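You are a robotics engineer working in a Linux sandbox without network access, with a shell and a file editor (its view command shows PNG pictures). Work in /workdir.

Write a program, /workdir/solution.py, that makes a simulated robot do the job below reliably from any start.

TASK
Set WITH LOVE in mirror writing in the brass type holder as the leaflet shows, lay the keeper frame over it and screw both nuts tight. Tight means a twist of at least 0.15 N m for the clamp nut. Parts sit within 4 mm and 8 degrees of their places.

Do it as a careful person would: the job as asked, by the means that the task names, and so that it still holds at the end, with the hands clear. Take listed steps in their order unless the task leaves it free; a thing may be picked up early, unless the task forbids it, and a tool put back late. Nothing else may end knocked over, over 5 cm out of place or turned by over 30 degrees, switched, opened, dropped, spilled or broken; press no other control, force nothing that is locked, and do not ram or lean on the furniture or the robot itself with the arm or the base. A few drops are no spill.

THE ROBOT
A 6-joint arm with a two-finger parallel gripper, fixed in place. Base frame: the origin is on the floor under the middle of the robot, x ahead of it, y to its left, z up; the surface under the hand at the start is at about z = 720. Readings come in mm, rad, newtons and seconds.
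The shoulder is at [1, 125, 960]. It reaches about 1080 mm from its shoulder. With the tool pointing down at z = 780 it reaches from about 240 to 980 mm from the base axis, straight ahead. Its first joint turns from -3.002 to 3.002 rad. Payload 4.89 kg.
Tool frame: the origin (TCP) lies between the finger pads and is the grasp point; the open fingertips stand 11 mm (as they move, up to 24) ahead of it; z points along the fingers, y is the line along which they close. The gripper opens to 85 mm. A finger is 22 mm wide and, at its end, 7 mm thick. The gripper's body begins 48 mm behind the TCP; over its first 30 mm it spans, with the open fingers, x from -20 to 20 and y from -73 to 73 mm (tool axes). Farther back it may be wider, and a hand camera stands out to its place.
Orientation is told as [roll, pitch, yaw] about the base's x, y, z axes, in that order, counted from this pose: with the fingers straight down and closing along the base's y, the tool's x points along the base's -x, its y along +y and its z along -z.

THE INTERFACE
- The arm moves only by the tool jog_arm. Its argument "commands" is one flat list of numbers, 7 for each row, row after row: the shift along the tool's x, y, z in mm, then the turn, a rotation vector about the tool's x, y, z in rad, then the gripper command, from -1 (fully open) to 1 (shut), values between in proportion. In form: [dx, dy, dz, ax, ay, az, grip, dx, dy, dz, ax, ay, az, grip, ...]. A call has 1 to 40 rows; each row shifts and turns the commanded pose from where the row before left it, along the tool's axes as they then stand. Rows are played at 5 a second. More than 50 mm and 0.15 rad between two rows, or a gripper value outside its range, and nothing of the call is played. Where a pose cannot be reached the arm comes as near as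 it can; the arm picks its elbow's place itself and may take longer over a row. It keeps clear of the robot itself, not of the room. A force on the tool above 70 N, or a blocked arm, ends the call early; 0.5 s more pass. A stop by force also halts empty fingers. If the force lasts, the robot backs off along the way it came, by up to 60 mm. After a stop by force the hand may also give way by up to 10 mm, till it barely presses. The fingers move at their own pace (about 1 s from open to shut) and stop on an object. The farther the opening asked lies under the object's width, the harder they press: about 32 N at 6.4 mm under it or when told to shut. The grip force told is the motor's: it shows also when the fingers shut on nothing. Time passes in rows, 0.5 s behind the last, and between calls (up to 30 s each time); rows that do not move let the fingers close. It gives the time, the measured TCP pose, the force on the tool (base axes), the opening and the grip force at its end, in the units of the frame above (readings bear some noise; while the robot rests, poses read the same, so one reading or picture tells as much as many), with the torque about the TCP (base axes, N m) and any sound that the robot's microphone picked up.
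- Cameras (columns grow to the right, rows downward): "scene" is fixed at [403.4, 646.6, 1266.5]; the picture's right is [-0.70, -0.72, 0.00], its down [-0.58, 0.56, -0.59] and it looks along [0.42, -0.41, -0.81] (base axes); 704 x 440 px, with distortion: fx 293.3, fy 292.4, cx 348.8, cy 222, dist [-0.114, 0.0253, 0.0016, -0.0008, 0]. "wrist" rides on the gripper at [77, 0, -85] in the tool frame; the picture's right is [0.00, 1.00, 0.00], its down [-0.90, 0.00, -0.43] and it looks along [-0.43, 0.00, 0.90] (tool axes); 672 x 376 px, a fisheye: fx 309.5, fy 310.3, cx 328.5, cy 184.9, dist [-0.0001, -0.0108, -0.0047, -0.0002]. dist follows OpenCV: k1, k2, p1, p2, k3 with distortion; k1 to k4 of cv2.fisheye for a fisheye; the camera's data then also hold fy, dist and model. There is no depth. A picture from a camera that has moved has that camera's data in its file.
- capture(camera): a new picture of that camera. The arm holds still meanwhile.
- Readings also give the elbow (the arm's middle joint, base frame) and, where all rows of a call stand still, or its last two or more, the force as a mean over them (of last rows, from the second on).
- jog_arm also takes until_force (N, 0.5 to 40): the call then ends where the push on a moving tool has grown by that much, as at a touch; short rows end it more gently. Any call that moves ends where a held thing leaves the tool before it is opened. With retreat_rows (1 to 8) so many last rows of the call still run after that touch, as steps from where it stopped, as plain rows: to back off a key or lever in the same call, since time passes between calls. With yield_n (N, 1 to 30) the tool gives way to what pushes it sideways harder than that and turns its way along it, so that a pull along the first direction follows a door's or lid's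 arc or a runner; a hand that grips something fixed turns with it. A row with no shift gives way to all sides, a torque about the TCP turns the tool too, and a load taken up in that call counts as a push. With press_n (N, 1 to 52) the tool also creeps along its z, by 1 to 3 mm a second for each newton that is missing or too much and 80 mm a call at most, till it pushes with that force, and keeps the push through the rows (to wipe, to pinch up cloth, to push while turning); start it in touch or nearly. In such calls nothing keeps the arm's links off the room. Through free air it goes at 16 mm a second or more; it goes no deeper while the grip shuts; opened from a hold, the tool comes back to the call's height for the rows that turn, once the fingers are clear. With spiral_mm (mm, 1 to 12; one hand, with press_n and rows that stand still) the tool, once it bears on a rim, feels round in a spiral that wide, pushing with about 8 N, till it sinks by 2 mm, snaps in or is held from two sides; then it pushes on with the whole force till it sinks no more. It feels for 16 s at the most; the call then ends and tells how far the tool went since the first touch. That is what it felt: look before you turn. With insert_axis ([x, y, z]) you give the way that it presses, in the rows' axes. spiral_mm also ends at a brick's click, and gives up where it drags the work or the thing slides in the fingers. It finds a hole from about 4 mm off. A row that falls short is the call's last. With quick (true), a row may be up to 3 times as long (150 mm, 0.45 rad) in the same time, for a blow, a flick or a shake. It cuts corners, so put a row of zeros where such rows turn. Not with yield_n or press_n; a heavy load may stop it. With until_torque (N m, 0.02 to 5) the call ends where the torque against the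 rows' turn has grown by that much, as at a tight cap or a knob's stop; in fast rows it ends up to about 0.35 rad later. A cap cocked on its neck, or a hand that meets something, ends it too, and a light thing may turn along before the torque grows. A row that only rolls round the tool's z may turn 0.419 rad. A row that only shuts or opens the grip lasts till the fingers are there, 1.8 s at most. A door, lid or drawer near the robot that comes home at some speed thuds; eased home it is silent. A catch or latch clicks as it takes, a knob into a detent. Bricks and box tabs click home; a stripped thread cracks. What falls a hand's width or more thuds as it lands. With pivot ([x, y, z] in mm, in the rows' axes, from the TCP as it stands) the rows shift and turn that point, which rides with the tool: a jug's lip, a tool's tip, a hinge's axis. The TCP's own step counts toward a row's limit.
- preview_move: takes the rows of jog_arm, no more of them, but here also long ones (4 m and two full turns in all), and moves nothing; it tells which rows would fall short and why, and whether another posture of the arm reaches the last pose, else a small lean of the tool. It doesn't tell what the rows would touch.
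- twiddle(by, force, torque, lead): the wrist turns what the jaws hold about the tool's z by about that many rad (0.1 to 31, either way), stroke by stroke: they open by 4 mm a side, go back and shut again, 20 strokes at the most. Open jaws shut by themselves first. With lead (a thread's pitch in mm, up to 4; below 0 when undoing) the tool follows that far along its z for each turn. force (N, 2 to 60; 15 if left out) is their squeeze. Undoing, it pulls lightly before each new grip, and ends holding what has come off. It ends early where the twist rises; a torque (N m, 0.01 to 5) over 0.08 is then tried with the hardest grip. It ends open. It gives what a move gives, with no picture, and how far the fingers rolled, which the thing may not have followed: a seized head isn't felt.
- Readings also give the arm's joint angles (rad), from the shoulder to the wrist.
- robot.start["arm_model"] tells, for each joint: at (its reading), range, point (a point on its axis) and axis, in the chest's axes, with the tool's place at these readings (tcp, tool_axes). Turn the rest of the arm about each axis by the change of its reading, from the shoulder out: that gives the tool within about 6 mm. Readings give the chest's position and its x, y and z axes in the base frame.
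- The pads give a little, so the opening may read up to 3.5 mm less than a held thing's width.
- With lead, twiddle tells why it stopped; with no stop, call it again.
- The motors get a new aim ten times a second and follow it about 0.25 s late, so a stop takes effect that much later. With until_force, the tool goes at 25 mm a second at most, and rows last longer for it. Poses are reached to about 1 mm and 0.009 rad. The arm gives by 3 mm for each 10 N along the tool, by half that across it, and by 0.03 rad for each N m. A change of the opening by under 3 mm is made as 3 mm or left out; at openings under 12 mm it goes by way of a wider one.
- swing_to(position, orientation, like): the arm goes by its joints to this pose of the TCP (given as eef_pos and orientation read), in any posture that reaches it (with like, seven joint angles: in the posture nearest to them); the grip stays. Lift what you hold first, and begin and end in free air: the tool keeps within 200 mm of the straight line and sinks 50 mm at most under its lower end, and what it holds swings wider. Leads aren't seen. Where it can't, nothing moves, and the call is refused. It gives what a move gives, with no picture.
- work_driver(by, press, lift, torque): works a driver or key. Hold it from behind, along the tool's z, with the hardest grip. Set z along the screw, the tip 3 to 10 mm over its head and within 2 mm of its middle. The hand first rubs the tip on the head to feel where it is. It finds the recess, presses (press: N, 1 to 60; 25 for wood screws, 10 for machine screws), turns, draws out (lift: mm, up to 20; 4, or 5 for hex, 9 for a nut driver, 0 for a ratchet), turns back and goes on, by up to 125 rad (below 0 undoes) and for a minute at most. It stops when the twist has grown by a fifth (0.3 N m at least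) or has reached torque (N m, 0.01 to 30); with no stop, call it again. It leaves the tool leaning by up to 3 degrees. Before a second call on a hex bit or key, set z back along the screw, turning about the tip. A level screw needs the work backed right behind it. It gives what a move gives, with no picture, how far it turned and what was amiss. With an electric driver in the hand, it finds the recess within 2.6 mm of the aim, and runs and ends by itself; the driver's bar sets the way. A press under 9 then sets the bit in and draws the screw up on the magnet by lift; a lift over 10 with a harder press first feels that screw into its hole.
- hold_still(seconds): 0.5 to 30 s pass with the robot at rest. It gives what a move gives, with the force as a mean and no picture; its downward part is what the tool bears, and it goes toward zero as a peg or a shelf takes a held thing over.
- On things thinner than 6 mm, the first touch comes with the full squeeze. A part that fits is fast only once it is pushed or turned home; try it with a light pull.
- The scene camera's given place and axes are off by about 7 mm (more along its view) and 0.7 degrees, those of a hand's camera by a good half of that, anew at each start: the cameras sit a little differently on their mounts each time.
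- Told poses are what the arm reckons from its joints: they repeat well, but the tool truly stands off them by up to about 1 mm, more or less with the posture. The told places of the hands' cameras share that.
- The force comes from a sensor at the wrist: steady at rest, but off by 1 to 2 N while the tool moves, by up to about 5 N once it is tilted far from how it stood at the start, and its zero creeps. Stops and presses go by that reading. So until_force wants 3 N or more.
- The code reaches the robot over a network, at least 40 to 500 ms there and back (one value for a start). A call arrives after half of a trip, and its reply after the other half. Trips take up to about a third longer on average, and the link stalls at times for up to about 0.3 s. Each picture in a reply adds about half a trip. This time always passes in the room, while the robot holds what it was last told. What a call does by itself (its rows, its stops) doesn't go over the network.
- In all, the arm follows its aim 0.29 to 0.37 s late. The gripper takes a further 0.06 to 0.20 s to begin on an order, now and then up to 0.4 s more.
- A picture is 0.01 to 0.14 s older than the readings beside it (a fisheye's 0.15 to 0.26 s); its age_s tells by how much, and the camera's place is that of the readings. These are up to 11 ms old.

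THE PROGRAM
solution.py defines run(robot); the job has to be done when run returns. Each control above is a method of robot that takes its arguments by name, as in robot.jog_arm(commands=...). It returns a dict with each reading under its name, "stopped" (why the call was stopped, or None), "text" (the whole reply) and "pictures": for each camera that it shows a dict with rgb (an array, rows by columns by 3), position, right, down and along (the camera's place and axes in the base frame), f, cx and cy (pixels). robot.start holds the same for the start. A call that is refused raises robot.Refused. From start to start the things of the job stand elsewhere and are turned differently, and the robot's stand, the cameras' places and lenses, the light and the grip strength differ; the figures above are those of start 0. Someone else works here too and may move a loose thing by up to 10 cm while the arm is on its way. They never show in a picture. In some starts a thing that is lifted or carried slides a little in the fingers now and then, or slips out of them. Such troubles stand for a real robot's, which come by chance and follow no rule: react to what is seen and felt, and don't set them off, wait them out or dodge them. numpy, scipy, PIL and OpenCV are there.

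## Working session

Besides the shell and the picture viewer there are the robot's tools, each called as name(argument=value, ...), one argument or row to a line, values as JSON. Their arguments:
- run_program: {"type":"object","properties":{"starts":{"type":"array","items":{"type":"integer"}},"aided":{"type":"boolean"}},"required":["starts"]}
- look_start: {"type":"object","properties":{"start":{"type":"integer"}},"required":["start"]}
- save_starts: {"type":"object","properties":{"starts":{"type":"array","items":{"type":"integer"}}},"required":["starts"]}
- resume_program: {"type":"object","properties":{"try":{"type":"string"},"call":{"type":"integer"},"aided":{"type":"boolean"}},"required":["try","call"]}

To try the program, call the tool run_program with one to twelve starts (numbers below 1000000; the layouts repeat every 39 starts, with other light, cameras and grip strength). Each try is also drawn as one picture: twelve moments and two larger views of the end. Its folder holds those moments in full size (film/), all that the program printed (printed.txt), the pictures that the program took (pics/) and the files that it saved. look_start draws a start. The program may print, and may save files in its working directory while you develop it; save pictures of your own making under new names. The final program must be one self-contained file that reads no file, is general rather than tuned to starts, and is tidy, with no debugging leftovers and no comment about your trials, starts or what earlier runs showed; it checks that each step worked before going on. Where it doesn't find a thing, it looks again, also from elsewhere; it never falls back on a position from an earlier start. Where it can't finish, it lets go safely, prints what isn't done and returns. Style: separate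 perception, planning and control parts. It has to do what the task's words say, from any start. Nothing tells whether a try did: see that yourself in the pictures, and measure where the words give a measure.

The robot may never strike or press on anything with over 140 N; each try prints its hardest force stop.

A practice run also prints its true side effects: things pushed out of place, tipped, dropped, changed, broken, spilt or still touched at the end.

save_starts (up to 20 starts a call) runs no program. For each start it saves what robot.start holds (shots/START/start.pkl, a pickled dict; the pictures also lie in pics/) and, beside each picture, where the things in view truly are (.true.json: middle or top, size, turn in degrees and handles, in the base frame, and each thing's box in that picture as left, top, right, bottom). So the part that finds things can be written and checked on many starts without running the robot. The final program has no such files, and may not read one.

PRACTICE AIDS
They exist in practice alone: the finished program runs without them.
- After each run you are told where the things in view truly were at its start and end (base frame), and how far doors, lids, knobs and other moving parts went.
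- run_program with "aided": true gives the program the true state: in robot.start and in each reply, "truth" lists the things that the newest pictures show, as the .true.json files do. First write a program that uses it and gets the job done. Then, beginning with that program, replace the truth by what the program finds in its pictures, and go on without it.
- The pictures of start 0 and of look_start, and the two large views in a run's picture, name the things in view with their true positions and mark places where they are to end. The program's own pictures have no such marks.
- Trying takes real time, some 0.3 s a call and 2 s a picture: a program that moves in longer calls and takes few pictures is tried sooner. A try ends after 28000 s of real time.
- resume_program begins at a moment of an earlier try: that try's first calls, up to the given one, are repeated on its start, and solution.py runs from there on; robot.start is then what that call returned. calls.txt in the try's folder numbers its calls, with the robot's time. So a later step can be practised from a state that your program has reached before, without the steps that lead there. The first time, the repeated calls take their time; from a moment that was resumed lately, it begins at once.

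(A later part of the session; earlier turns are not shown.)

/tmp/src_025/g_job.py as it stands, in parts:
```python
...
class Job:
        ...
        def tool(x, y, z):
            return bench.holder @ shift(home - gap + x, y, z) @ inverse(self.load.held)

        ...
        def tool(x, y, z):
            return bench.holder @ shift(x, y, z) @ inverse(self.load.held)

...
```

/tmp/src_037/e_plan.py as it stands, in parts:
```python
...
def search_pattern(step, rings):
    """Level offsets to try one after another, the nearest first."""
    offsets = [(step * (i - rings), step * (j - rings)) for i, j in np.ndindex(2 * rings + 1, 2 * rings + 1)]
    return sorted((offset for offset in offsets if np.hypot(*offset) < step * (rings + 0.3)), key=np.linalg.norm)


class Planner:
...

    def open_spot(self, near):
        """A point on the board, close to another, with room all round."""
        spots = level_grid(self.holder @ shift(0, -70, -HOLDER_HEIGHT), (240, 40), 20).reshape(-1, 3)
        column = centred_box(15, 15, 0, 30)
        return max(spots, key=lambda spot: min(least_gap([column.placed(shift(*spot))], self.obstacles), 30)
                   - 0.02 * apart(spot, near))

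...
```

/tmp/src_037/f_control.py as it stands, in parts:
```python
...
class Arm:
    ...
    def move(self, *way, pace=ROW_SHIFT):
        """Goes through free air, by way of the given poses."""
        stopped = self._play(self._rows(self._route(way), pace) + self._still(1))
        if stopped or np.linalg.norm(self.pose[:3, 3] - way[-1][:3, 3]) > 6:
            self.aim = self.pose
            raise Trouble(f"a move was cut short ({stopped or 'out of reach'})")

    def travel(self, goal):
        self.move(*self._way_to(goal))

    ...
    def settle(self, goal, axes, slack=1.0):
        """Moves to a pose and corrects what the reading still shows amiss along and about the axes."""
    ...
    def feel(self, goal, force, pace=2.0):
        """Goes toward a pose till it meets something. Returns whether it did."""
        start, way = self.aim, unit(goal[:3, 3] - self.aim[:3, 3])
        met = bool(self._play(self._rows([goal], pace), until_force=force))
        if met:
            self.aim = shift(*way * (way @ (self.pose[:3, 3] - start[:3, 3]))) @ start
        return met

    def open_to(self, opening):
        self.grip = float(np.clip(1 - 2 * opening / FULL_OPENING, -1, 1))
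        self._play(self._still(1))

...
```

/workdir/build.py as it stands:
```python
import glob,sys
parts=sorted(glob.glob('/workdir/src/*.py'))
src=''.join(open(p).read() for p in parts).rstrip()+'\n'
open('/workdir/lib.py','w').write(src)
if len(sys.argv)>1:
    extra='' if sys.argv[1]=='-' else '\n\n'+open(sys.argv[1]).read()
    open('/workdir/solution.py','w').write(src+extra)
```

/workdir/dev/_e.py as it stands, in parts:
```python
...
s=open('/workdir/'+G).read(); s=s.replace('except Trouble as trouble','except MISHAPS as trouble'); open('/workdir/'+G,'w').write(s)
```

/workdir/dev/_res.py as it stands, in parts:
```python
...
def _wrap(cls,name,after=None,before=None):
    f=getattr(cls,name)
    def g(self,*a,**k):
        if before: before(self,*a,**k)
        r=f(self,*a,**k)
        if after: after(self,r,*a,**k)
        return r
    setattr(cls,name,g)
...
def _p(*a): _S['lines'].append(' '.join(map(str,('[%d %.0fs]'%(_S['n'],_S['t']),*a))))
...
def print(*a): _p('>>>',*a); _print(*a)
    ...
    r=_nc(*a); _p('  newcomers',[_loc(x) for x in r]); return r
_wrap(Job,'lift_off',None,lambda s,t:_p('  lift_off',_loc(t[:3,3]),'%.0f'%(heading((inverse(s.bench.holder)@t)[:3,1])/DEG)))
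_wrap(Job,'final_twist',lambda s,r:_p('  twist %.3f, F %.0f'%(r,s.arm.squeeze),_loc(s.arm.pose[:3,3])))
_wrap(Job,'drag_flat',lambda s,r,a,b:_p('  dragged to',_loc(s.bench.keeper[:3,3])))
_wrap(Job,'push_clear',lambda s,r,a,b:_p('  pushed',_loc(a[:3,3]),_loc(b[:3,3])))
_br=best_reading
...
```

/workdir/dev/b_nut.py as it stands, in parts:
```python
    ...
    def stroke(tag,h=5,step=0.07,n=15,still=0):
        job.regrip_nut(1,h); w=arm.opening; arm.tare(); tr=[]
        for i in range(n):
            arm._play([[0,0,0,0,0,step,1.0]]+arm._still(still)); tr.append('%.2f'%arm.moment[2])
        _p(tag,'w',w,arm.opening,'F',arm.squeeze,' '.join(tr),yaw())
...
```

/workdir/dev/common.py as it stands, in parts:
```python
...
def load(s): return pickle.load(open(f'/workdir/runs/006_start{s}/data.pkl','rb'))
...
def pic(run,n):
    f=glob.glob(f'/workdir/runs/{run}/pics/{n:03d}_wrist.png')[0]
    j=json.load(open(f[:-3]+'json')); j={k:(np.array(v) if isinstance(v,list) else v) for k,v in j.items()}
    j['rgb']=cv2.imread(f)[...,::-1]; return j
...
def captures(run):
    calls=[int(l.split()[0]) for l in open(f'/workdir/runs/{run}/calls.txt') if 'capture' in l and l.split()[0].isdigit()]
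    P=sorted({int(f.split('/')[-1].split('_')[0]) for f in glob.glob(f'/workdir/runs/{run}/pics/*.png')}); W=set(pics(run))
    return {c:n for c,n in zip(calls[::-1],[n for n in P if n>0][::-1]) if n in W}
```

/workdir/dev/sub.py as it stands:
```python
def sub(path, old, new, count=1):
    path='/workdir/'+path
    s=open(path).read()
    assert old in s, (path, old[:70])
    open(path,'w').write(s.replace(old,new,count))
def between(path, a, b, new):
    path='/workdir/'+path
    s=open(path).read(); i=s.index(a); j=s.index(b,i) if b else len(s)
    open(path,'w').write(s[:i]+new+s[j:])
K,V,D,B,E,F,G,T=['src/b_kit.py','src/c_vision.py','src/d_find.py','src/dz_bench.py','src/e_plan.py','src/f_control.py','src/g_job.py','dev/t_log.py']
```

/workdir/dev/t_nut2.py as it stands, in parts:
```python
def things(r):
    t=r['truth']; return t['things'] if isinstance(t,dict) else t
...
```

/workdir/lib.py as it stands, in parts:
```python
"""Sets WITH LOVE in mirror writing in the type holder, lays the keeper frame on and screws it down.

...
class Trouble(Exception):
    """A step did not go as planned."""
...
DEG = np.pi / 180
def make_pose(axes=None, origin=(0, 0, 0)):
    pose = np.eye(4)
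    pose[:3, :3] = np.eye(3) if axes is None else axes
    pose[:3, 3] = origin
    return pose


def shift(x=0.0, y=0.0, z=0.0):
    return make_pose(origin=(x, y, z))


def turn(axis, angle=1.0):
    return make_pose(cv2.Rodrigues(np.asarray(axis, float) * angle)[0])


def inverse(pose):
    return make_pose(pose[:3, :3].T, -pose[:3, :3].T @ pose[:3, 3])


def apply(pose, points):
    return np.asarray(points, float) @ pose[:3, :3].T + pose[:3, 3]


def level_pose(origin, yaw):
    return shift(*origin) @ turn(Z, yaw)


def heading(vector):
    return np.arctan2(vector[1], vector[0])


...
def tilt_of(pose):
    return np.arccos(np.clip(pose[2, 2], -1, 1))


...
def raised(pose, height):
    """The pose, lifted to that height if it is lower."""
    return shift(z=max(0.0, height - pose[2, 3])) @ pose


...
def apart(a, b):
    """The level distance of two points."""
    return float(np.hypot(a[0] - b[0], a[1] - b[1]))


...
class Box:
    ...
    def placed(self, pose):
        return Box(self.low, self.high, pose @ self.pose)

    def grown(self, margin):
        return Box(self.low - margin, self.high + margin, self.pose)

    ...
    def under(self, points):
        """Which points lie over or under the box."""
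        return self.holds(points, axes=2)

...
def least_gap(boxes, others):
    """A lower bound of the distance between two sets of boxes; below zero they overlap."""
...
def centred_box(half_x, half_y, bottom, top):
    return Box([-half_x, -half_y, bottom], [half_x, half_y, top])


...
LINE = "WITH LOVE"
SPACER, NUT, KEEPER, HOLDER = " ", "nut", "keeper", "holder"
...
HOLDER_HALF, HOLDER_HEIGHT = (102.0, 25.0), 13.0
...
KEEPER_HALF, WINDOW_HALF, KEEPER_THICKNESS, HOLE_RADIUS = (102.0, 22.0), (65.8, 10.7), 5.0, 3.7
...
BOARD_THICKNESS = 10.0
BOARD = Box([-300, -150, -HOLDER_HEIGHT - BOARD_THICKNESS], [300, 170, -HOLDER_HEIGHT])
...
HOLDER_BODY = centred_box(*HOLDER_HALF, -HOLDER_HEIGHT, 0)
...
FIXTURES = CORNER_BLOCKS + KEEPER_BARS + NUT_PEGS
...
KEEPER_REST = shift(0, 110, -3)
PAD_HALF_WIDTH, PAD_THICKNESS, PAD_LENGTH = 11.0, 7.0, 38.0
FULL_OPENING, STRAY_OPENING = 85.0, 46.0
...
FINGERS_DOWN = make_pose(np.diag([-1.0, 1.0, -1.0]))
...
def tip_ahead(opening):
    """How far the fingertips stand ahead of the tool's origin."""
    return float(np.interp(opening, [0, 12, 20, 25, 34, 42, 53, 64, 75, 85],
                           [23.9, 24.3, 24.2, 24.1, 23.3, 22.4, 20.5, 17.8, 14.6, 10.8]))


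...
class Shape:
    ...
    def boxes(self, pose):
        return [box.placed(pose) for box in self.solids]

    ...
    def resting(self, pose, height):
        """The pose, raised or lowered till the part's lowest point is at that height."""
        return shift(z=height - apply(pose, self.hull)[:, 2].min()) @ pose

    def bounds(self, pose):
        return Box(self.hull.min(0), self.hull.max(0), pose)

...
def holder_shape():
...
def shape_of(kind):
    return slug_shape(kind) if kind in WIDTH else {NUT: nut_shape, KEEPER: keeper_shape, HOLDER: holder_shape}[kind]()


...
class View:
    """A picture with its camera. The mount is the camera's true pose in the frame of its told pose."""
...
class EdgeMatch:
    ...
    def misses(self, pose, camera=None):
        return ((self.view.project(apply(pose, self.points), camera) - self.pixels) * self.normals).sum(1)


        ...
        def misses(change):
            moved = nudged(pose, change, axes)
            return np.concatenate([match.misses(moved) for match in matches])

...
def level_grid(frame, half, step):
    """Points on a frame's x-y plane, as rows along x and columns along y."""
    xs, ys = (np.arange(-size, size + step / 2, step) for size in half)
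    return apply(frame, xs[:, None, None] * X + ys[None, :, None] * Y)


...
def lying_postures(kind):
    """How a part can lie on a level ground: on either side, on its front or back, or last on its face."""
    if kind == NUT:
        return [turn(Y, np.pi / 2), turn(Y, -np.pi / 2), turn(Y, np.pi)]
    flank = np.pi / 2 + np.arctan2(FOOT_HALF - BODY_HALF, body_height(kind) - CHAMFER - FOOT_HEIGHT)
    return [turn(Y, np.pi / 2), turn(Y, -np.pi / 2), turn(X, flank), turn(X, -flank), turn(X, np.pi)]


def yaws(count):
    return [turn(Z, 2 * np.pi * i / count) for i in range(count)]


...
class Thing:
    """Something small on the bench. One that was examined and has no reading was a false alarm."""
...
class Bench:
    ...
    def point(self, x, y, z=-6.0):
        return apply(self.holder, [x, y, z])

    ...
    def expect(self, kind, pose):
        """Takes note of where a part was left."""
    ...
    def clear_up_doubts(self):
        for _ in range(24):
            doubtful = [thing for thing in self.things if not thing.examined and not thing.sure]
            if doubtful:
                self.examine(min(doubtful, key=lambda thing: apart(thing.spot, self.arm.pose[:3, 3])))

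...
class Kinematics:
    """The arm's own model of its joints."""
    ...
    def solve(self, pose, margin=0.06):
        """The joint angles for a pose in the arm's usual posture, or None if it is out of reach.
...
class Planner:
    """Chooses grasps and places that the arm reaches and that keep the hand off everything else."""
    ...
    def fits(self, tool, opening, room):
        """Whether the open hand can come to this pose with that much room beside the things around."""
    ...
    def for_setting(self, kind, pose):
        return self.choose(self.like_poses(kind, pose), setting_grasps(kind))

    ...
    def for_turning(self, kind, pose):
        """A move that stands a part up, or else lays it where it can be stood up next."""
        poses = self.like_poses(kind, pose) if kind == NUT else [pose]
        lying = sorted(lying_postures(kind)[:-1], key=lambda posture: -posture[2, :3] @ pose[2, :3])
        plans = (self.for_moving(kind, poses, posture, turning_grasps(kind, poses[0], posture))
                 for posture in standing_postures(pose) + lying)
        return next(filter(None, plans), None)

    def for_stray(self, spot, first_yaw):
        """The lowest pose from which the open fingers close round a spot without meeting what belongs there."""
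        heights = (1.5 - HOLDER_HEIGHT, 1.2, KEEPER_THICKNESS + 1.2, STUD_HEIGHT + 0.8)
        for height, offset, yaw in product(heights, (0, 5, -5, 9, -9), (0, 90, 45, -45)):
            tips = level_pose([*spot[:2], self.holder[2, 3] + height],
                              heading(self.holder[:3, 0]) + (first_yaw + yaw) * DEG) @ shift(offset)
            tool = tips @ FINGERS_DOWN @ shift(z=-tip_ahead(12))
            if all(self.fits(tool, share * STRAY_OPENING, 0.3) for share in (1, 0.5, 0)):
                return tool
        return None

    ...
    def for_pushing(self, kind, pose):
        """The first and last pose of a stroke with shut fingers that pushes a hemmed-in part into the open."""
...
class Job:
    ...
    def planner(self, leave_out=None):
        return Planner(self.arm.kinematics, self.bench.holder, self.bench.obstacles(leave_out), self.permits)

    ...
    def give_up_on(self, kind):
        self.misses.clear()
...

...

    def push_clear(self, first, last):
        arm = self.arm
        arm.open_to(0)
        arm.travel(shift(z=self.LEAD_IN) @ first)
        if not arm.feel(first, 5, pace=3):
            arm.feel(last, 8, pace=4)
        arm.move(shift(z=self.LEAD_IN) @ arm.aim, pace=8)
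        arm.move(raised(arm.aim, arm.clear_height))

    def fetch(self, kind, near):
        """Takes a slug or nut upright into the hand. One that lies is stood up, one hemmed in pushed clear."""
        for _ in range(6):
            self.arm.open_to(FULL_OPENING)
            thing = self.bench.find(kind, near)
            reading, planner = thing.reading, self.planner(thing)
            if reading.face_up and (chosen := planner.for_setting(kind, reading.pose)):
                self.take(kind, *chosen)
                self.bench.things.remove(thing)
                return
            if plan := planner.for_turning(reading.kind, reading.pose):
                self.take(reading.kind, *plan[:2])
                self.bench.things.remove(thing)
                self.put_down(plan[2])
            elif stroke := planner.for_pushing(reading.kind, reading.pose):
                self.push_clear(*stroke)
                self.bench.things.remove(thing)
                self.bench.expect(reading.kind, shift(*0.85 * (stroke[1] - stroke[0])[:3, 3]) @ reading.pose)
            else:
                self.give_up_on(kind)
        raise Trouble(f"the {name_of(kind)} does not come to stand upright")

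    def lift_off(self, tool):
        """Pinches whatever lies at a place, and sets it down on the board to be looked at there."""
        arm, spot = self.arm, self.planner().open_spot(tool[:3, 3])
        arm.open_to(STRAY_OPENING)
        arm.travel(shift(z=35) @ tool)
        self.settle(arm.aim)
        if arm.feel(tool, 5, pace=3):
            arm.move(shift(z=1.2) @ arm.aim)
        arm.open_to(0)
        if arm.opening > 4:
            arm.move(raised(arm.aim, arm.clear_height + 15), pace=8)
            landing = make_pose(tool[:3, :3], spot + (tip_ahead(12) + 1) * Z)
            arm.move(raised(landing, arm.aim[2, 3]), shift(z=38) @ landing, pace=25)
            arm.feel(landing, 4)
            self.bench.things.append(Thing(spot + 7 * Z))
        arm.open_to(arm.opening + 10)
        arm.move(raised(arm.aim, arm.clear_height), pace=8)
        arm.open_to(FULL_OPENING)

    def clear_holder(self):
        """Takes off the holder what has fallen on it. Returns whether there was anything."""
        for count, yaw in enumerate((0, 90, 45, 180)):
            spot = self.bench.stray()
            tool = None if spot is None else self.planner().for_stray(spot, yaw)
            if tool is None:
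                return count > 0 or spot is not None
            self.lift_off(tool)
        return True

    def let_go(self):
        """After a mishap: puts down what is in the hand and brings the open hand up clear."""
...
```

```bash
cd /workdir && cat dev/mk_resume.py; cat dev/c_plan.py; ls runs/037_start63 runs/037_start63/pics | head -30; grep -n "" runs/037_start63/full.txt | sed -n 66,76p | cut -c1-220; sed -n 95,135p src/b_kit.py
```

```text
"""usage: mk_resume.py RUN BODYFILE : writes dev/_res.py = logging wrapper + state of RUN + body (def body(job))"""
import sys,pickle,re
sys.path.insert(0,'/workdir')
import numpy as np
run,body=sys.argv[1:3]
start=int(run.split('start')[1]); import os; start=start if os.path.exists(f'/workdir/shots/{start}') else start%39
st=pickle.load(open(f'/workdir/shots/{start}/start.pkl','rb'))
L=pickle.load(open(f'/workdir/runs/{run}/log.pkl','rb'))[-1]
def ls(a): return np.round(np.array(a,float),6).tolist()
src=open('/workdir/dev/t_log.py').read()
src+=f'''
_MODEL={ {k:(ls(v)) for k,v in st['arm_model'].items()} }
_HOLDER=np.array({ls(L['holder'])}); _MOUNT=np.array({ls(L['mount'])})
_LINE=[(k,np.array(p)) for k,p in {[(k,ls(p)) for k,p in L['line']]}]
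def run(robot):
    t0=_time.process_time()
    r=_R(robot); st=dict(robot.start)
    if 'eef_pos' not in st: st.update(robot.hold_still(seconds=0.5))
    st['arm_model']=_MODEL; r.start=st
    _S['job']=job=Job(r)
    job.bench.holder,job.bench.mount,job.bench.line=_HOLDER,_MOUNT,_LINE
    job.arm.clear_height=_HOLDER[2,3]+68
    try: body(job)
    except Exception: print(_tb.format_exc())
    _p('cpu %.0f'%(_time.process_time()-t0))
    open('full.txt','w').write('\\n'.join(_S['lines']))
    _pickle.dump(_S['log'],open('log.pkl','wb'))
'''+open(body).read()
open('/workdir/dev/_res.py','w').write(src)
import os; os.system('cd /workdir && python3 build.py dev/_res.py')
from common import *
import tab
for kind in ' ILW':
  for nm,P in zip(['side+','side-','front','back','down'],lying_postures(kind)):
    if nm in('side-','back'): continue
    t=time.time()
    after=standing_postures(P)[0] if nm!='down' else lying_postures(kind)[2]
    G=turning_grasps(kind,P,after)
    print(repr(kind),nm,len(G),'%.2fs'%(time.time()-t))
    for g in G[:3:2]:
        tip=apply(g.tool,[0,0,tip_ahead(g.span)])
        print('    tip',tip,'span',g.span,'worth %.1f'%g.worth,[('%.0f'%(np.arccos(-g.tool[:3,2]@p[2,:3])/DEG),'up' if g.tool[:3,0]@p[2,:3]>0 else 'down') for p in (P,after)])
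runs/037_start63:
calls.txt
film
film.png
full.txt
log.pkl
pics
printed.txt
solution.py

runs/037_start63/pics:
000_scene.json
000_scene.png
000_wrist.json
000_wrist.png
002_wrist.json
002_wrist.png
005_wrist.json
005_wrist.png
007_wrist.json
007_wrist.png
010_wrist.json
010_wrist.png
013_wrist.json
013_wrist.png
015_wrist.json
015_wrist.png
018_wrist.json
018_wrist.png
020_wrist.json
66:[333 815s] >>> Could not yet set the line of type: no way is left to take the letter I.
67:[336 827s] >>> Could not yet set the line of type: a move was cut short (out of reach).
68:[342 834s]   newcomers []
69:[351 856s]   examine [ 312.8 -121.4] 'I' at [ 312.8 -121.4  -18.9] yaw -2 T90 q0.50 s0.64 l0.37
70:[351 856s] >>> Could not yet set the line of type: no way is left to take the letter I.
71:[357 871s]   newcomers []
72:[366 893s]   examine [ 312.3 -121.7] 'I' at [ 312.3 -121.7  -18.7] yaw 103 T90 q0.46 s0.54 l0.30
73:[366 893s] >>> Could not yet set the line of type: no way is left to take the letter I.
74:[372 908s]   newcomers []
75:[381 931s]   examine [ 311.8 -121.5] 'I' at [ 311.8 -121.5  -19.2] yaw -170 T90 q0.41 s0.54 l0.23
76:[381 931s] >>> Could not yet set the line of type: no way is left to take the letter I.
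    """For each point of the face, the vector to the nearest middle line of the letter."""
    starts = np.vstack([line[:-1] for line in pen_strokes(letter)])
    spans = np.vstack([line[1:] for line in pen_strokes(letter)]) - starts
    along = np.clip(((points[:, None] - starts) * spans).sum(-1) / (spans ** 2).sum(-1), 0, 1)
    offsets = starts + along[..., None] * spans - points[:, None]
    return offsets[np.arange(len(points)), np.linalg.norm(offsets, axis=-1).argmin(1)]


class Shape:
    """A part as the camera meets it: solid boxes, points on its edges, spots of its surface."""

    def __init__(self, solids):
        self.solids = solids
        self.edges = np.zeros((0, 7))     # point, direction, length that it stands for
        self.skin = np.zeros((0, 8))      # point, normal, area that it stands for, material
        self.hull = np.vstack([box.corners() for box in solids])

    def add_line(self, corners, spacing=2.0):
        corners = np.array(corners, float)
        for a, b in zip(corners[:-1], corners[1:]):
            length = np.linalg.norm(b - a)
            count = max(1, round(length / spacing))
            rows = [[*(a + (b - a) * (i + 0.5) / count), *unit(b - a), length / count] for i in range(count)]
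            self.edges = np.vstack([self.edges, rows])

    def add_rectangle(self, half, z, spacing):
        self.add_line([(half[0] * i, half[1] * j, z) for i, j in
                       [(-1, -1), (1, -1), (1, 1), (-1, 1), (-1, -1)]], spacing)

    def add_circle(self, x, z, radius, count):
        angles = np.linspace(0, 2 * np.pi, count + 1)
        radius /= np.cos(np.pi / count)
        self.add_line([(x + radius * np.cos(a), radius * np.sin(a), z) for a in angles], 100)

    def add_face(self, corner, u, v, material, spacing=2.5):
        """A rectangle spanned by u and v; it faces along u x v. Returns its rows of the skin."""
        u, v = np.array(u, float), np.array(v, float)
        counts = [max(1, round(np.linalg.norm(side) / spacing)) for side in (u, v)]
        normal = np.cross(u, v)
        rows = [[*(corner + u * (i + 0.5) / counts[0] + v * (j + 0.5) / counts[1]), *unit(normal),
                 np.linalg.norm(normal) / np.prod(counts), material] for i, j in np.ndindex(*counts)]
```

```bash
cd /workdir/dev && cat > _t.py <<'EOF'
from common import *
st=pickle.load(open('/workdir/shots/24/start.pkl','rb'))
print(np.array(st['arm_model']['range']))
K=Kinematics(st)
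C=captures('037_start63')
for c in sorted(C):
    if 310<c<345:
        v=View(pic('037_start63',C[c]))
        print(c,v.tool[:3,3],'%.0f'%(180-tilt_of(v.tool)/DEG),K.solve(v.tool,-0.1))
EOF
python3 _t.py
```

```text
[[-2.97  2.97]
 [-1.66  1.95]
 [ 0.    0.  ]
 [ 0.03  2.86]
 [-1.15  4.76]
 [-2.97  2.97]
 [-3.05  3.05]]
312 [772.84 186.96 798.33] 0 [ 0.07  0.78 -0.    1.38  2.17  1.57  0.07]
314 [767.76 192.23 798.3 ] 0 [ 0.08  0.78 -0.    1.4   2.17  1.57 -1.49]
316 [762.03 188.1  798.14] 0 [ 0.08  0.77 -0.    1.42  2.18  1.57 -2.81]
318 [768.64 181.2  798.27] 0 [0.07 0.77 0.   1.4  2.18 1.57 1.37]
322 [579.7  526.07 844.25] 0 [ 0.61  0.73  0.    1.34  2.07  1.57 -0.17]
324 [664.66 441.14 843.73] 0 [ 0.45  0.75  0.    1.31  2.06  1.57 -0.34]
327 [772.96 186.41 797.66] 0 [0.07 0.79 0.   1.38 2.17 1.57 0.07]
329 [767.29 192.02 798.2 ] 0 [ 0.08  0.78  0.    1.4   2.17  1.57 -1.49]
331 [761.73 188.25 798.04] 0 [ 0.08  0.76 -0.    1.42  2.18  1.57 -2.81]
333 [768.47 181.05 798.18] 0 [ 0.07  0.77 -0.    1.41  2.18  1.57  1.37]
340 [582.21 523.31 849.61] 0 [ 0.61  0.73  0.    1.34  2.06  1.58 -0.18]
342 [667.06 438.58 849.66] 0 [ 0.45  0.75  0.    1.3   2.04  1.57 -0.34]
```

```bash
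cd /workdir/dev && python3 - <<'EOF'
from sub import *
sub(E,'''    def for_stray(self, spot, first_yaw):''','''    def for_lifting(self, kind, pose):
        """A pose and opening from which upright fingers pinch a part anyhow, by as much of it as can be had."""
        shape, pinches = shape_of(kind), []
        hull, middle = apply(pose, shape.hull), shape.middle(pose)
        ground, top = hull[:, 2].min(), hull[:, 2].max()
        level_axis = min(pose[:3, :3].T, key=lambda axis: abs(axis[2]))
        for yaw, rise, offset, gap in product(range(0, 360, 30), (1.2, 5, 8, 11.5), range(-18, 19, 3), (12, 6)):
            frame = level_pose([*middle[:2], ground + rise], heading(level_axis) + yaw * DEG)
            low, high = (bound(apply(inverse(frame), hull), axis=0) for bound in (np.min, np.max))
            width = min(high[0], offset + PAD_HALF_WIDTH) - max(low[0], offset - PAD_HALF_WIDTH)
            if width > 5.5 and top - ground - rise > 3:
                span = high[1] - low[1]
                tool = frame @ shift(offset, (low[1] + high[1]) / 2) @ FINGERS_DOWN @ shift(z=-tip_ahead(span))
                worth = width - rise - 0.3 * abs(offset) + 0.5 * gap - 30 * bool(yaw % 90)
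                pinches.append((worth, tool, span + gap))
        pinches.sort(key=lambda pinch: -pinch[0])
        return next(((tool, opening) for _, tool, opening in pinches if self.fits(tool, opening, 0.3)), None)

    def for_stray(self, spot, first_yaw):''')
EOF
cd .. && python3 build.py && cd dev && cat > c_mc.py <<'EOF'
from common import *
import collections
seed=int(sys.argv[1]); rng=np.random.default_rng(seed)
st=pickle.load(open('/workdir/shots/24/start.pkl','rb')); K=Kinematics(st)
holder=level_pose([633,491.6,744.2],-45*DEG)
fixed=[b.placed(holder) for b in FIXTURES+[HOLDER_BODY]+holder_shape().solids[4:]]+[centred_box(*KEEPER_HALF,-20,5).placed(holder@KEEPER_REST)]
board=BOARD.placed(holder)
def drop(kind,xy,ground,posture):
    sh=shape_of(kind); ax=turn(Z,rng.choice([rng.uniform(0,6.28),np.pi/2*rng.integers(4)+rng.normal(0,.08)]))@posture
    ax=level_pose((0,0,0),-45*DEG)@ax
    return sh.resting(shift(*apply(holder,[*xy,0])-sh.middle(ax))@ax,ground)
res=collections.Counter()
for it in range(int(sys.argv[2])):
    kind=rng.choice(list('WITH LOVE')+[NUT,'I',' '])
    sh=shape_of(kind); P=[np.eye(4)]+lying_postures(kind); k=rng.integers(len(P))
    where=rng.choice(['edge','edge','fixture'])
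    for _ in range(4000):
        if where=='edge':
            xy=(rng.uniform(-330,330),rng.uniform(-180,0)); g=holder[2,3]-23
            if BOARD.grown(4).under(np.array([*xy,0])) or not BOARD.grown(24).under(np.array([*xy,0])): continue
            pose=drop(kind,xy,g,P[k]); gap=least_gap(sh.boxes(pose),[board])
        else:
            xy=(rng.uniform(-220,220),rng.uniform(-60,140)); g=holder[2,3]-13
            pose=drop(kind,xy,g,P[k]); gap=least_gap(sh.boxes(pose),fixed)
        if 0<gap<2.5: break
    obs=list(fixed)
    if rng.random()<.4:
        for _ in range(200):
            k2=rng.choice(list('WITHLOVE')); xy2=np.array(xy)+rng.normal(0,30,2)
            p2=drop(k2,xy2,holder[2,3]-(13 if BOARD.under(np.array([*xy2,0])) else 23),np.eye(4))
            bx=[shape_of(k2).bounds(p2)]
            if 1<least_gap(bx,sh.boxes(pose))<20 and least_gap(bx,fixed+[board])>-0.01: obs+=bx; break
    pl=Planner(K,holder,obs,lambda t:True); t=time.time()
    how='set' if k==0 and pl.for_setting(kind,pose) else 'turn' if pl.for_turning(kind,pose) else 'lift' if pl.for_lifting(kind,pose) else 'push' if pl.for_pushing(kind,pose) else 'NONE'
    res[where,how]+=1
    if how in('lift','push','NONE'): print(how,where,repr(kind),'posture',k,apply(inverse(holder),sh.middle(pose)),'nb',len(obs)-len(fixed),'%.1fs'%(time.time()-t),'push possible',bool(pl.for_pushing(kind,pose)),flush=True)
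print(sorted(res.items()))
EOF
(timeout 500 python3 c_mc.py 1 120 > /tmp/mc1.txt & timeout 500 python3 c_mc.py 2 120 > /tmp/mc2.txt; wait); cat /tmp/mc1.txt /tmp/mc2.txt
```

```text
lift fixture np.str_('L') posture 3 [-10.09 -34.48  -1.6 ] nb 0 0.7s push possible False
lift edge np.str_('I') posture 1 [-313.13 -149.76  -18.5 ] nb 1 0.2s push possible True
lift edge np.str_('I') posture 2 [-305.17 -161.56  -18.5 ] nb 1 0.3s push possible True
lift edge np.str_('O') posture 3 [-283.29 -159.65  -11.6 ] nb 1 0.5s push possible False
lift fixture np.str_('I') posture 1 [-57.08  74.35  -8.5 ] nb 1 0.4s push possible True
NONE fixture np.str_(' ') posture 0 [-21.27  40.23  -5.  ] nb 1 1.5s push possible False
lift fixture np.str_('H') posture 5 [60.44 75.12 -1.7 ] nb 0 0.4s push possible True
NONE fixture np.str_('I') posture 3 [-2.2  77.85 -1.6 ] nb 1 1.1s push possible False
lift fixture np.str_('I') posture 3 [-81.68 -38.16  -1.6 ] nb 1 0.7s push possible False
lift fixture np.str_(' ') posture 5 [-20.18 -29.54  -5.  ] nb 0 0.4s push possible False
lift fixture np.str_(' ') posture 3 [ 82.23 -36.63  -1.43] nb 0 0.6s push possible False
lift fixture np.str_('H') posture 4 [-189.65   85.9    -1.6 ] nb 1 0.6s push possible True
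lift fixture np.str_('I') posture 4 [-7.76 81.27 -1.6 ] nb 0 0.7s push possible False
lift edge np.str_('I') posture 1 [ -11.95 -159.56  -18.5 ] nb 1 0.2s push possible False
lift edge np.str_('I') posture 2 [-144.72 -163.5   -18.5 ] nb 0 0.2s push possible True
NONE edge np.str_('I') posture 1 [-215.13 -164.06  -18.5 ] nb 1 0.4s push possible False
NONE fixture np.str_('E') posture 3 [ 68.61 -36.41  -1.6 ] nb 1 1.2s push possible False
lift edge np.str_('L') posture 1 [-309.34 -153.85  -17.  ] nb 1 0.3s push possible False
lift fixture np.str_('E') posture 3 [112.91 136.65  -1.6 ] nb 0 0.4s push possible True
lift edge np.str_(' ') posture 5 [ 261.68 -164.72  -15.  ] nb 1 0.3s push possible True
lift fixture np.str_(' ') posture 3 [-107.66  133.3    -1.43] nb 1 0.6s push possible False
lift edge np.str_('nut') posture 3 [312.38 -75.09 -16.  ] nb 1 0.2s push possible False
lift fixture np.str_('L') posture 4 [-46.05 -35.94  -1.6 ] nb 0 0.6s push possible False
lift fixture np.str_('O') posture 5 [-120.07  -14.06   -1.7 ] nb 0 0.3s push possible False
lift fixture np.str_('V') posture 3 [14.83 78.95 -1.6 ] nb 1 0.6s push possible False
lift edge np.str_(' ') posture 1 [ 171.85 -161.72  -19.5 ] nb 1 0.2s push possible False
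lift fixture np.str_('I') posture 4 [ 55.15 -32.17  -1.6 ] nb 0 0.7s push possible False
lift edge np.str_(' ') posture 3 [-166.83 -154.83  -11.43] nb 1 0.4s push possible False
[((np.str_('edge'), 'NONE'), 1), ((np.str_('edge'), 'lift'), 10), ((np.str_('edge'), 'set'), 14), ((np.str_('edge'), 'turn'), 55), ((np.str_('fixture'), 'NONE'), 3), ((np.str_('fixture'), 'lift'), 14), ((np.str_('fixture'), 'set'), 4), ((np.str_('fixture'), 'turn'), 19)]
lift edge np.str_('I') posture 1 [ 130.23 -164.36  -18.5 ] nb 0 0.2s push possible True
lift fixture np.str_('V') posture 1 [ 7.9  75.52 -5.  ] nb 0 0.5s push possible True
lift edge np.str_('O') posture 4 [-173.77 -162.36  -11.6 ] nb 1 0.6s push possible False
lift fixture np.str_(' ') posture 5 [110.57  -2.57  -5.  ] nb 0 0.4s push possible False
NONE fixture np.str_(' ') posture 3 [ 52.96 136.51  -1.43] nb 0 0.6s push possible False
lift fixture np.str_('I') posture 4 [-115.79   16.86   -1.6 ] nb 1 0.6s push possible False
lift edge np.str_('I') posture 2 [-190.7  -162.05  -18.5 ] nb 0 0.2s push possible False
lift fixture np.str_('H') posture 3 [36.34 40.93 -1.6 ] nb 1 0.8s push possible True
lift fixture np.str_(' ') posture 5 [-114.34   13.92   -5.  ] nb 0 0.4s push possible False
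NONE fixture np.str_('T') posture 2 [ 68.38 -38.89  -6.  ] nb 1 1.0s push possible False
lift fixture np.str_('O') posture 2 [-111.31  138.83   -4.  ] nb 1 0.5s push possible True
lift edge np.str_(' ') posture 2 [-225.85 -165.59  -19.5 ] nb 0 0.2s push possible True
lift fixture np.str_('O') posture 2 [114.84 109.06  -4.  ] nb 0 0.5s push possible True
lift edge np.str_('L') posture 1 [-312.81   -1.26  -17.  ] nb 1 0.3s push possible True
lift fixture np.str_('E') posture 3 [196.86  55.3   -1.6 ] nb 0 0.6s push possible True
lift edge np.str_(' ') posture 2 [315.24 -89.08 -19.5 ] nb 0 0.2s push possible True
lift fixture np.str_('I') posture 2 [206.91  60.39  -8.5 ] nb 0 0.3s push possible True
lift fixture np.str_('L') posture 4 [-101.67  139.51   -1.6 ] nb 0 0.4s push possible False
lift edge np.str_('I') posture 1 [ 249.96 -166.15  -18.5 ] nb 1 0.2s push possible False
lift fixture np.str_('T') posture 2 [-65.62  67.84  -6.  ] nb 1 0.4s push possible True
lift edge np.str_('T') posture 2 [312.93 -64.95 -16.  ] nb 1 0.3s push possible False
lift fixture np.str_('I') posture 2 [24.87 76.27 -8.5 ] nb 0 0.3s push possible True
lift edge np.str_(' ') posture 1 [ 172.87 -164.78  -19.5 ] nb 0 0.2s push possible True
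lift edge np.str_(' ') posture 3 [305.32 -99.57 -11.43] nb 1 0.5s push possible False
lift edge np.str_('H') posture 1 [  37.26 -162.    -14.5 ] nb 1 0.4s push possible False
lift fixture np.str_('L') posture 2 [97.54 47.91 -7.  ] nb 0 0.4s push possible True
lift edge np.str_(' ') posture 1 [ 117.3  -158.49  -19.5 ] nb 0 0.2s push possible False
lift fixture np.str_('E') posture 2 [-117.73   89.63   -6.5 ] nb 1 0.4s push possible True
lift edge np.str_('E') posture 1 [-311.13 -146.69  -16.5 ] nb 0 0.3s push possible False
lift fixture np.str_('I') posture 4 [ 57.76 -37.8   -1.6 ] nb 1 0.7s push possible False
lift fixture np.str_('L') posture 5 [ 72.55 -40.44  -1.7 ] nb 0 0.3s push possible True
lift edge np.str_('I') posture 1 [ -32.03 -164.22  -18.5 ] nb 0 0.2s push possible True
lift fixture np.str_('I') posture 5 [ 56.46 139.86  -1.7 ] nb 1 0.3s push possible False
lift edge np.str_(' ') posture 2 [-159.52 -165.19  -19.5 ] nb 0 0.2s push possible True
lift edge np.str_('E') posture 4 [ 292.82 -161.91  -11.6 ] nb 1 0.5s push possible False
[((np.str_('edge'), 'lift'), 16), ((np.str_('edge'), 'set'), 8), ((np.str_('edge'), 'turn'), 52), ((np.str_('fixture'), 'NONE'), 2), ((np.str_('fixture'), 'lift'), 17), ((np.str_('fixture'), 'set'), 5), ((np.str_('fixture'), 'turn'), 20)]
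```

```bash
cd /workdir/dev && python3 - <<'EOF'
from sub import *
between(E,'    def open_spot(self, near):','\n\n\n# =====' if False else '', '''    def landing(self, tool, opening):
        """A pose like the given one and close to it, with the fingertips just over the board and room all round."""
        spots = level_grid(self.holder @ shift(0, -70, -HOLDER_HEIGHT), (240, 40), 20).reshape(-1, 3)
        column = centred_box(15, 15, 0, 30)
        for spot in sorted(spots, key=lambda spot: 0.02 * apart(spot, tool[:3, 3])
                           - min(least_gap([column.placed(shift(*spot))], self.obstacles), 30)):
            pose = make_pose(tool[:3, :3], spot + (tip_ahead(12) + 1) * Z)
            if self.fits(pose, opening, 0.3):
                return pose
        raise Trouble("there is no room on the board")

    def for_dragging(self, kind, pose):
        """The first and last pose of a stroke in which the shut fingers bear on a part and draw it into the open."""
        shape, strokes = shape_of(kind), []
        hull = apply(pose, shape.hull)
        on_table = hull[:, 2].min() < self.holder[2, 3] - HOLDER_HEIGHT - BOARD_THICKNESS / 2
        walls = self.obstacles + [BOARD.placed(self.holder)] * bool(on_table)
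        top = shift(*shape.middle(pose)[:2], hull[:, 2].max() + tip_ahead(0))
        for yaw in yaws(24):
            rooms = [least_gap([shape.bounds(shift(*step * yaw[:3, 1]) @ pose)], walls) for step in (0, 10, 20, 30)]
            if min(rooms) > min(rooms[0], 0) - 1:
                strokes += [(rooms[-1] - 0.2 * np.hypot(x, y), top @ yaw @ shift(x, y) @ FINGERS_DOWN, 30 * yaw[:3, 1])
                            for x, y in search_pattern(6, 2)]
        strokes.sort(key=lambda stroke: -stroke[0])
        return next(((first, shift(*way) @ first) for _, first, way in strokes
                     if self.fits(first, 0, 0.3) and self.fits(shift(*way) @ first, 0, 0.3)), None)
''')
between(G,'    def push_clear(self, first, last):','    def fetch(','''    def drag_clear(self, first, last):
        arm = self.arm
        self.misses.append(first)
        arm.open_to(0)
        arm.travel(shift(z=self.LEAD_IN) @ first)
        if arm.feel(shift(z=-4) @ first, 4):
            arm.move(shift(z=-1.5) @ arm.aim)
            arm.feel(shift(*(last - first)[:3, 3]) @ arm.aim, 10, pace=3)
        arm.move(raised(arm.aim, arm.clear_height), pace=8)

''')
sub(G,'''One that lies is stood up, one hemmed in pushed clear."""''','''One that lies is stood up, one hemmed in moved clear."""''')
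between(G,'            elif stroke := planner.for_pushing(','            else:\n                self.give_up_on(kind)','''            elif pinch := planner.for_lifting(reading.kind, reading.pose):
                if self.lift_off(*pinch):
                    self.bench.things.remove(thing)
            elif stroke := planner.for_dragging(reading.kind, reading.pose):
                self.drag_clear(*stroke)
                self.bench.things.remove(thing)
                self.bench.expect(reading.kind, shift(*0.7 * (stroke[1] - stroke[0])[:3, 3]) @ reading.pose)
''')
between(G,'    def lift_off(self, tool):','    def clear_holder(','''    def lift_off(self, tool, opening):
        """Pinches whatever lies at a place, and sets it down on the board. Returns whether it caught anything."""
        arm, landing = self.arm, self.planner().landing(tool, opening)
        self.misses.append(tool)
        arm.open_to(opening)
        arm.travel(shift(z=35) @ tool)
        self.settle(arm.aim)
        if arm.feel(tool, 5, pace=3):
            arm.move(shift(z=1.2) @ arm.aim)
        arm.open_to(0)
        caught = arm.opening > 4
        if caught:
            self.misses.clear()
            self.bench.things.append(Thing(np.append(landing[:2, 3], self.bench.point(0, 0)[2])))
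            arm.move(raised(arm.aim, arm.clear_height + 15), pace=8)
            arm.move(raised(landing, arm.aim[2, 3]), shift(z=38) @ landing, pace=25)
            arm.feel(landing, 4)
        arm.open_to(arm.opening + 10 if caught else opening)
        arm.move(raised(arm.aim, arm.clear_height), pace=8)
        arm.open_to(FULL_OPENING)
        return caught

''')
sub(G,'self.lift_off(tool)','self.lift_off(tool, STRAY_OPENING)')
sub(T,"lambda s,t:_p('  lift_off',","lambda s,t,o:_p('  lift_off open %.0f'%o,")
sub(T,"_wrap(Job,'push_clear',lambda s,r,a,b:_p('  pushed'","_wrap(Job,'drag_clear',lambda s,r,a,b:_p('  pushed'")
EOF
tail -c 300 ../src/e_plan.py; head -c 200 ../src/f_control.py; sed -i 's/for_pushing/for_dragging/g' c_mc.py; cd .. && python3 build.py && cd dev && (timeout 500 python3 c_mc.py 1 120 > /tmp/mc1.txt & timeout 500 python3 c_mc.py 3 120 > /tmp/mc2.txt; wait); cat /tmp/mc1.txt /tmp/mc2.txt | grep -v ^lift
```

```text
3, 1])
                            for x, y in search_pattern(6, 2)]
        strokes.sort(key=lambda stroke: -stroke[0])
        return next(((first, shift(*way) @ first) for _, first, way in strokes
                     if self.fits(first, 0, 0.3) and self.fits(shift(*way) @ first, 0, 0.3)), None)


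# ======================================================================================
# Control: the arm, its grip and its sense of touch
# =======================================================push fixture np.str_(' ') posture 0 [-21.27  40.23  -5.  ] nb 1 1.5s push possible True
push fixture np.str_('I') posture 3 [-2.2  77.85 -1.6 ] nb 1 1.2s push possible True
push edge np.str_('I') posture 1 [-215.13 -164.06  -18.5 ] nb 1 0.4s push possible True
push fixture np.str_('E') posture 3 [ 68.61 -36.41  -1.6 ] nb 1 1.3s push possible True
[((np.str_('edge'), 'lift'), 10), ((np.str_('edge'), 'push'), 1), ((np.str_('edge'), 'set'), 14), ((np.str_('edge'), 'turn'), 55), ((np.str_('fixture'), 'lift'), 14), ((np.str_('fixture'), 'push'), 3), ((np.str_('fixture'), 'set'), 4), ((np.str_('fixture'), 'turn'), 19)]
push fixture np.str_('nut') posture 3 [74.3  39.64 -6.  ] nb 1 0.7s push possible True
[((np.str_('edge'), 'lift'), 16), ((np.str_('edge'), 'set'), 10), ((np.str_('edge'), 'turn'), 49), ((np.str_('fixture'), 'lift'), 16), ((np.str_('fixture'), 'push'), 1), ((np.str_('fixture'), 'set'), 4), ((np.str_('fixture'), 'turn'), 24)]
```

```bash
cd /workdir && cat > dev/b_force.py <<'EOF'
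_todo={}
_fs0,_ft0,_fl0=Planner.for_setting,Planner.for_turning,Planner.for_lifting
def _mode(kind): 
    return _todo.setdefault(kind,['drag','lift'])
def _fset(s,k,p): return None if _mode(k) else _fs0(s,k,p)
def _fturn(s,k,p): return None if _mode(k) else _ft0(s,k,p)
def _flift(s,k,p):
    m=_mode(k)
    if m and m.pop(0)=='drag': return None
    return _fl0(s,k,p)
Planner.for_setting,Planner.for_turning,Planner.for_lifting=_fset,_fturn,_flift
def _steps(s):
    def work():
        s.bench.clear_up_doubts()
        ks=[t.reading.kind for t in s.bench.things if t.reading and not t.reading.face_up and t.reading.kind in LINE][:2]
        for k in ks+[x for x in 'L ' if x not in ks][:3-len(ks)]:
            s.fetch(k,s.arm.pose[:3,3]); s.let_go()
    return [("measure",s.measure_holder,2),("stock",s.take_stock,2),("work",work,2)]
Job.steps=_steps
EOF
cat dev/t_log.py dev/b_force.py > dev/_res.py && python3 build.py dev/_res.py
```

```text
(no output)
```

run_program(
  starts=[63,65,70],
)

```text
start 63: the program ran to its end; ended at 711 s after 271 calls; force stops 0; side effects: none; picture: runs/038_start63/film.png
truly, at the start (base frame, mm): letter w slug middle [505.0, 489.0, 741.0], turned -138.0 degrees; letter i slug middle [769.0, 185.0, 724.0], turned -41.0 degrees; letter t slug middle [480.0, 404.0, 731.0], turned 32.0 degrees; letter h slug middle [607.0, 361.0, 741.0], turned -130.0 degrees; spacer slug middle [649.0, 378.0, 738.0], turned -25.0 degrees; letter l slug middle [590.0, 466.0, 741.0], turned -147.0 degrees; letter o slug middle [373.0, 633.0, 741.0], turned 126.0 degrees; letter v slug middle [796.0, 216.0, 731.0], turned -52.0 degrees; letter e slug middle [723.0, 363.0, 741.0], turned 72.0 degrees; keeper frame middle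 [711.0, 569.0, 742.0], turned -45.0 degrees; clamp nut middle [548.0, 675.0, 749.0], turned -45.0 degrees; clamp nut middle [817.0, 407.0, 749.0], turned -45.0 degrees; letter k slug middle [438.0, 580.0, 741.0], turned -45.0 degrees
truly, at the end (base frame, mm): letter w slug middle [505.0, 489.0, 741.0], turned -138.0 degrees; letter i slug middle [705.0, 251.0, 741.0], turned 135.0 degrees; letter t slug middle [480.0, 404.0, 731.0], turned 32.0 degrees; letter h slug middle [607.0, 361.0, 741.0], turned -130.0 degrees; spacer slug middle [577.0, 434.0, 738.0], turned 135.0 degrees; letter l slug middle [662.0, 322.0, 741.0], turned -45.0 degrees; letter o slug middle [373.0, 633.0, 741.0], turned 126.0 degrees; letter v slug middle [796.0, 216.0, 731.0], turned -52.0 degrees; letter e slug middle [723.0, 363.0, 741.0], turned 73.0 degrees; keeper frame middle [711.0, 569.0, 742.0], turned -45.0 degrees; clamp nut middle [548.0, 675.0, 749.0], turned -45.0 degrees; clamp nut middle [817.0, 407.0, 749.0], turned -45.0 degrees; type holder middle [633.0, 491.0, 745.0], turned -45.0 degrees; type kit board middle [640.0, 499.0, 733.0], turned -45.0 degrees; letter n slug middle [520.0, 590.0, 741.0], turned -45.0 degrees; letter k slug middle [438.0, 580.0, 741.0], turned -45.0 degrees
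Done.

start 65: the program ran to its end; ended at 618 s after 268 calls; force stops 0; side effects: none; picture: runs/038_start65/film.png
truly, at the start (base frame, mm): letter w slug middle [610.0, 316.0, 741.0], turned -35.0 degrees; letter i slug middle [381.0, 412.0, 741.0], turned 53.0 degrees; letter t slug middle [283.0, 665.0, 727.0], turned -51.0 degrees; letter h slug middle [553.0, 313.0, 741.0], turned 45.0 degrees; spacer slug middle [576.0, 236.0, 738.0], turned 172.0 degrees; letter l slug middle [296.0, 584.0, 741.0], turned 115.0 degrees; letter o slug middle [242.0, 622.0, 731.0], turned 133.0 degrees; letter v slug middle [669.0, 259.0, 741.0], turned -55.0 degrees; letter e slug middle [397.0, 348.0, 726.0], turned -139.0 degrees; keeper frame middle [605.0, 534.0, 742.0], turned -45.0 degrees; clamp nut middle [442.0, 640.0, 749.0], turned -45.0 degrees; clamp nut middle [711.0, 371.0, 749.0], turned -45.0 degrees; type holder middle [527.0, 456.0, 745.0], turned -45.0 degrees; type kit board middle [534.0, 463.0, 733.0], turned -45.0 degrees; letter n slug middle [414.0, 555.0, 741.0], turned -45.0 degrees; letter k slug middle [332.0, 544.0, 741.0], turned -45.0 degrees
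truly, at the end (base frame, mm): letter w slug middle [610.0, 316.0, 741.0], turned -35.0 degrees; letter i slug middle [381.0, 412.0, 741.0], turned 53.0 degrees; letter t slug middle [329.0, 625.0, 741.0], turned -105.0 degrees; letter h slug middle [553.0, 313.0, 741.0], turned 45.0 degrees; spacer slug middle [576.0, 236.0, 738.0], turned 172.0 degrees; letter l slug middle [296.0, 584.0, 741.0], turned 115.0 degrees; letter o slug middle [242.0, 622.0, 731.0], turned 133.0 degrees; letter v slug middle [669.0, 259.0, 741.0], turned -56.0 degrees; letter e slug middle [450.0, 382.0, 736.0], turned -75.0 degrees; keeper frame middle [605.0, 534.0, 742.0], turned -45.0 degrees; clamp nut middle [442.0, 640.0, 749.0], turned -45.0 degrees; clamp nut middle [711.0, 371.0, 749.0], turned -45.0 degrees; type holder middle [527.0, 456.0, 745.0], turned -45.0 degrees; type kit board middle [534.0, 463.0, 733.0], turned -45.0 degrees; letter n slug middle [414.0, 555.0, 741.0], turned -45.0 degrees; letter k slug middle [332.0, 544.0, 741.0], turned -45.0 degrees
Could not yet work: a move was cut short (stopped in row 25: the held thing left the tool; the commanded pose is now the measured one).
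Could not yet work: a move was cut short (stopped in row 9: the held thing left the tool; the commanded pose is now the measured one).
Not done: work

start 70: the program ran to its end; ended at 782 s after 342 calls; force stops 0; side effects: none; picture: runs/038_start70/film.png
truly, at the start (base frame, mm): letter w slug middle [367.0, 505.0, 731.0], turned 35.0 degrees; letter i slug middle [554.0, 491.0, 741.0], turned 180.0 degrees; letter t slug middle [296.0, 634.0, 741.0], turned 180.0 degrees; letter h slug middle [407.0, 605.0, 741.0], turned -76.0 degrees; letter l slug middle [378.0, 732.0, 741.0], turned -45.0 degrees; letter o slug middle [295.0, 744.0, 729.0], turned -52.0 degrees; letter v slug middle [448.0, 527.0, 741.0], turned -9.0 degrees; letter e slug middle [548.0, 428.0, 741.0], turned -43.0 degrees; keeper frame middle [640.0, 640.0, 742.0], turned -45.0 degrees; clamp nut middle [477.0, 746.0, 749.0], turned -45.0 degrees; clamp nut middle [746.0, 477.0, 749.0], turned -45.0 degrees
truly, at the end (base frame, mm): letter w slug middle [506.0, 477.0, 741.0], turned -45.0 degrees; letter i slug middle [554.0, 491.0, 741.0], turned 180.0 degrees; letter t slug middle [296.0, 634.0, 741.0], turned 180.0 degrees; letter h slug middle [407.0, 605.0, 741.0], turned -75.0 degrees; letter l slug middle [379.0, 718.0, 741.0], turned -45.0 degrees; letter o slug middle [617.0, 365.0, 741.0], turned -45.0 degrees; letter v slug middle [448.0, 527.0, 741.0], turned -9.0 degrees; letter e slug middle [548.0, 428.0, 741.0], turned -42.0 degrees; keeper frame middle [640.0, 640.0, 742.0], turned -45.0 degrees; clamp nut middle [477.0, 746.0, 749.0], turned -45.0 degrees; clamp nut middle [746.0, 477.0, 749.0], turned -45.0 degrees; letter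 k slug middle [368.0, 651.0, 741.0], turned -45.0 degrees; letter n slug middle [449.0, 661.0, 741.0], turned -45.0 degrees; type holder middle [562.0, 562.0, 745.0], turned -45.0 degrees; type kit board middle [569.0, 569.0, 733.0], turned -45.0 degrees; foil type leaflet middle [778.0, 747.0, 853.0], turned -45.0 degrees
Done.
```

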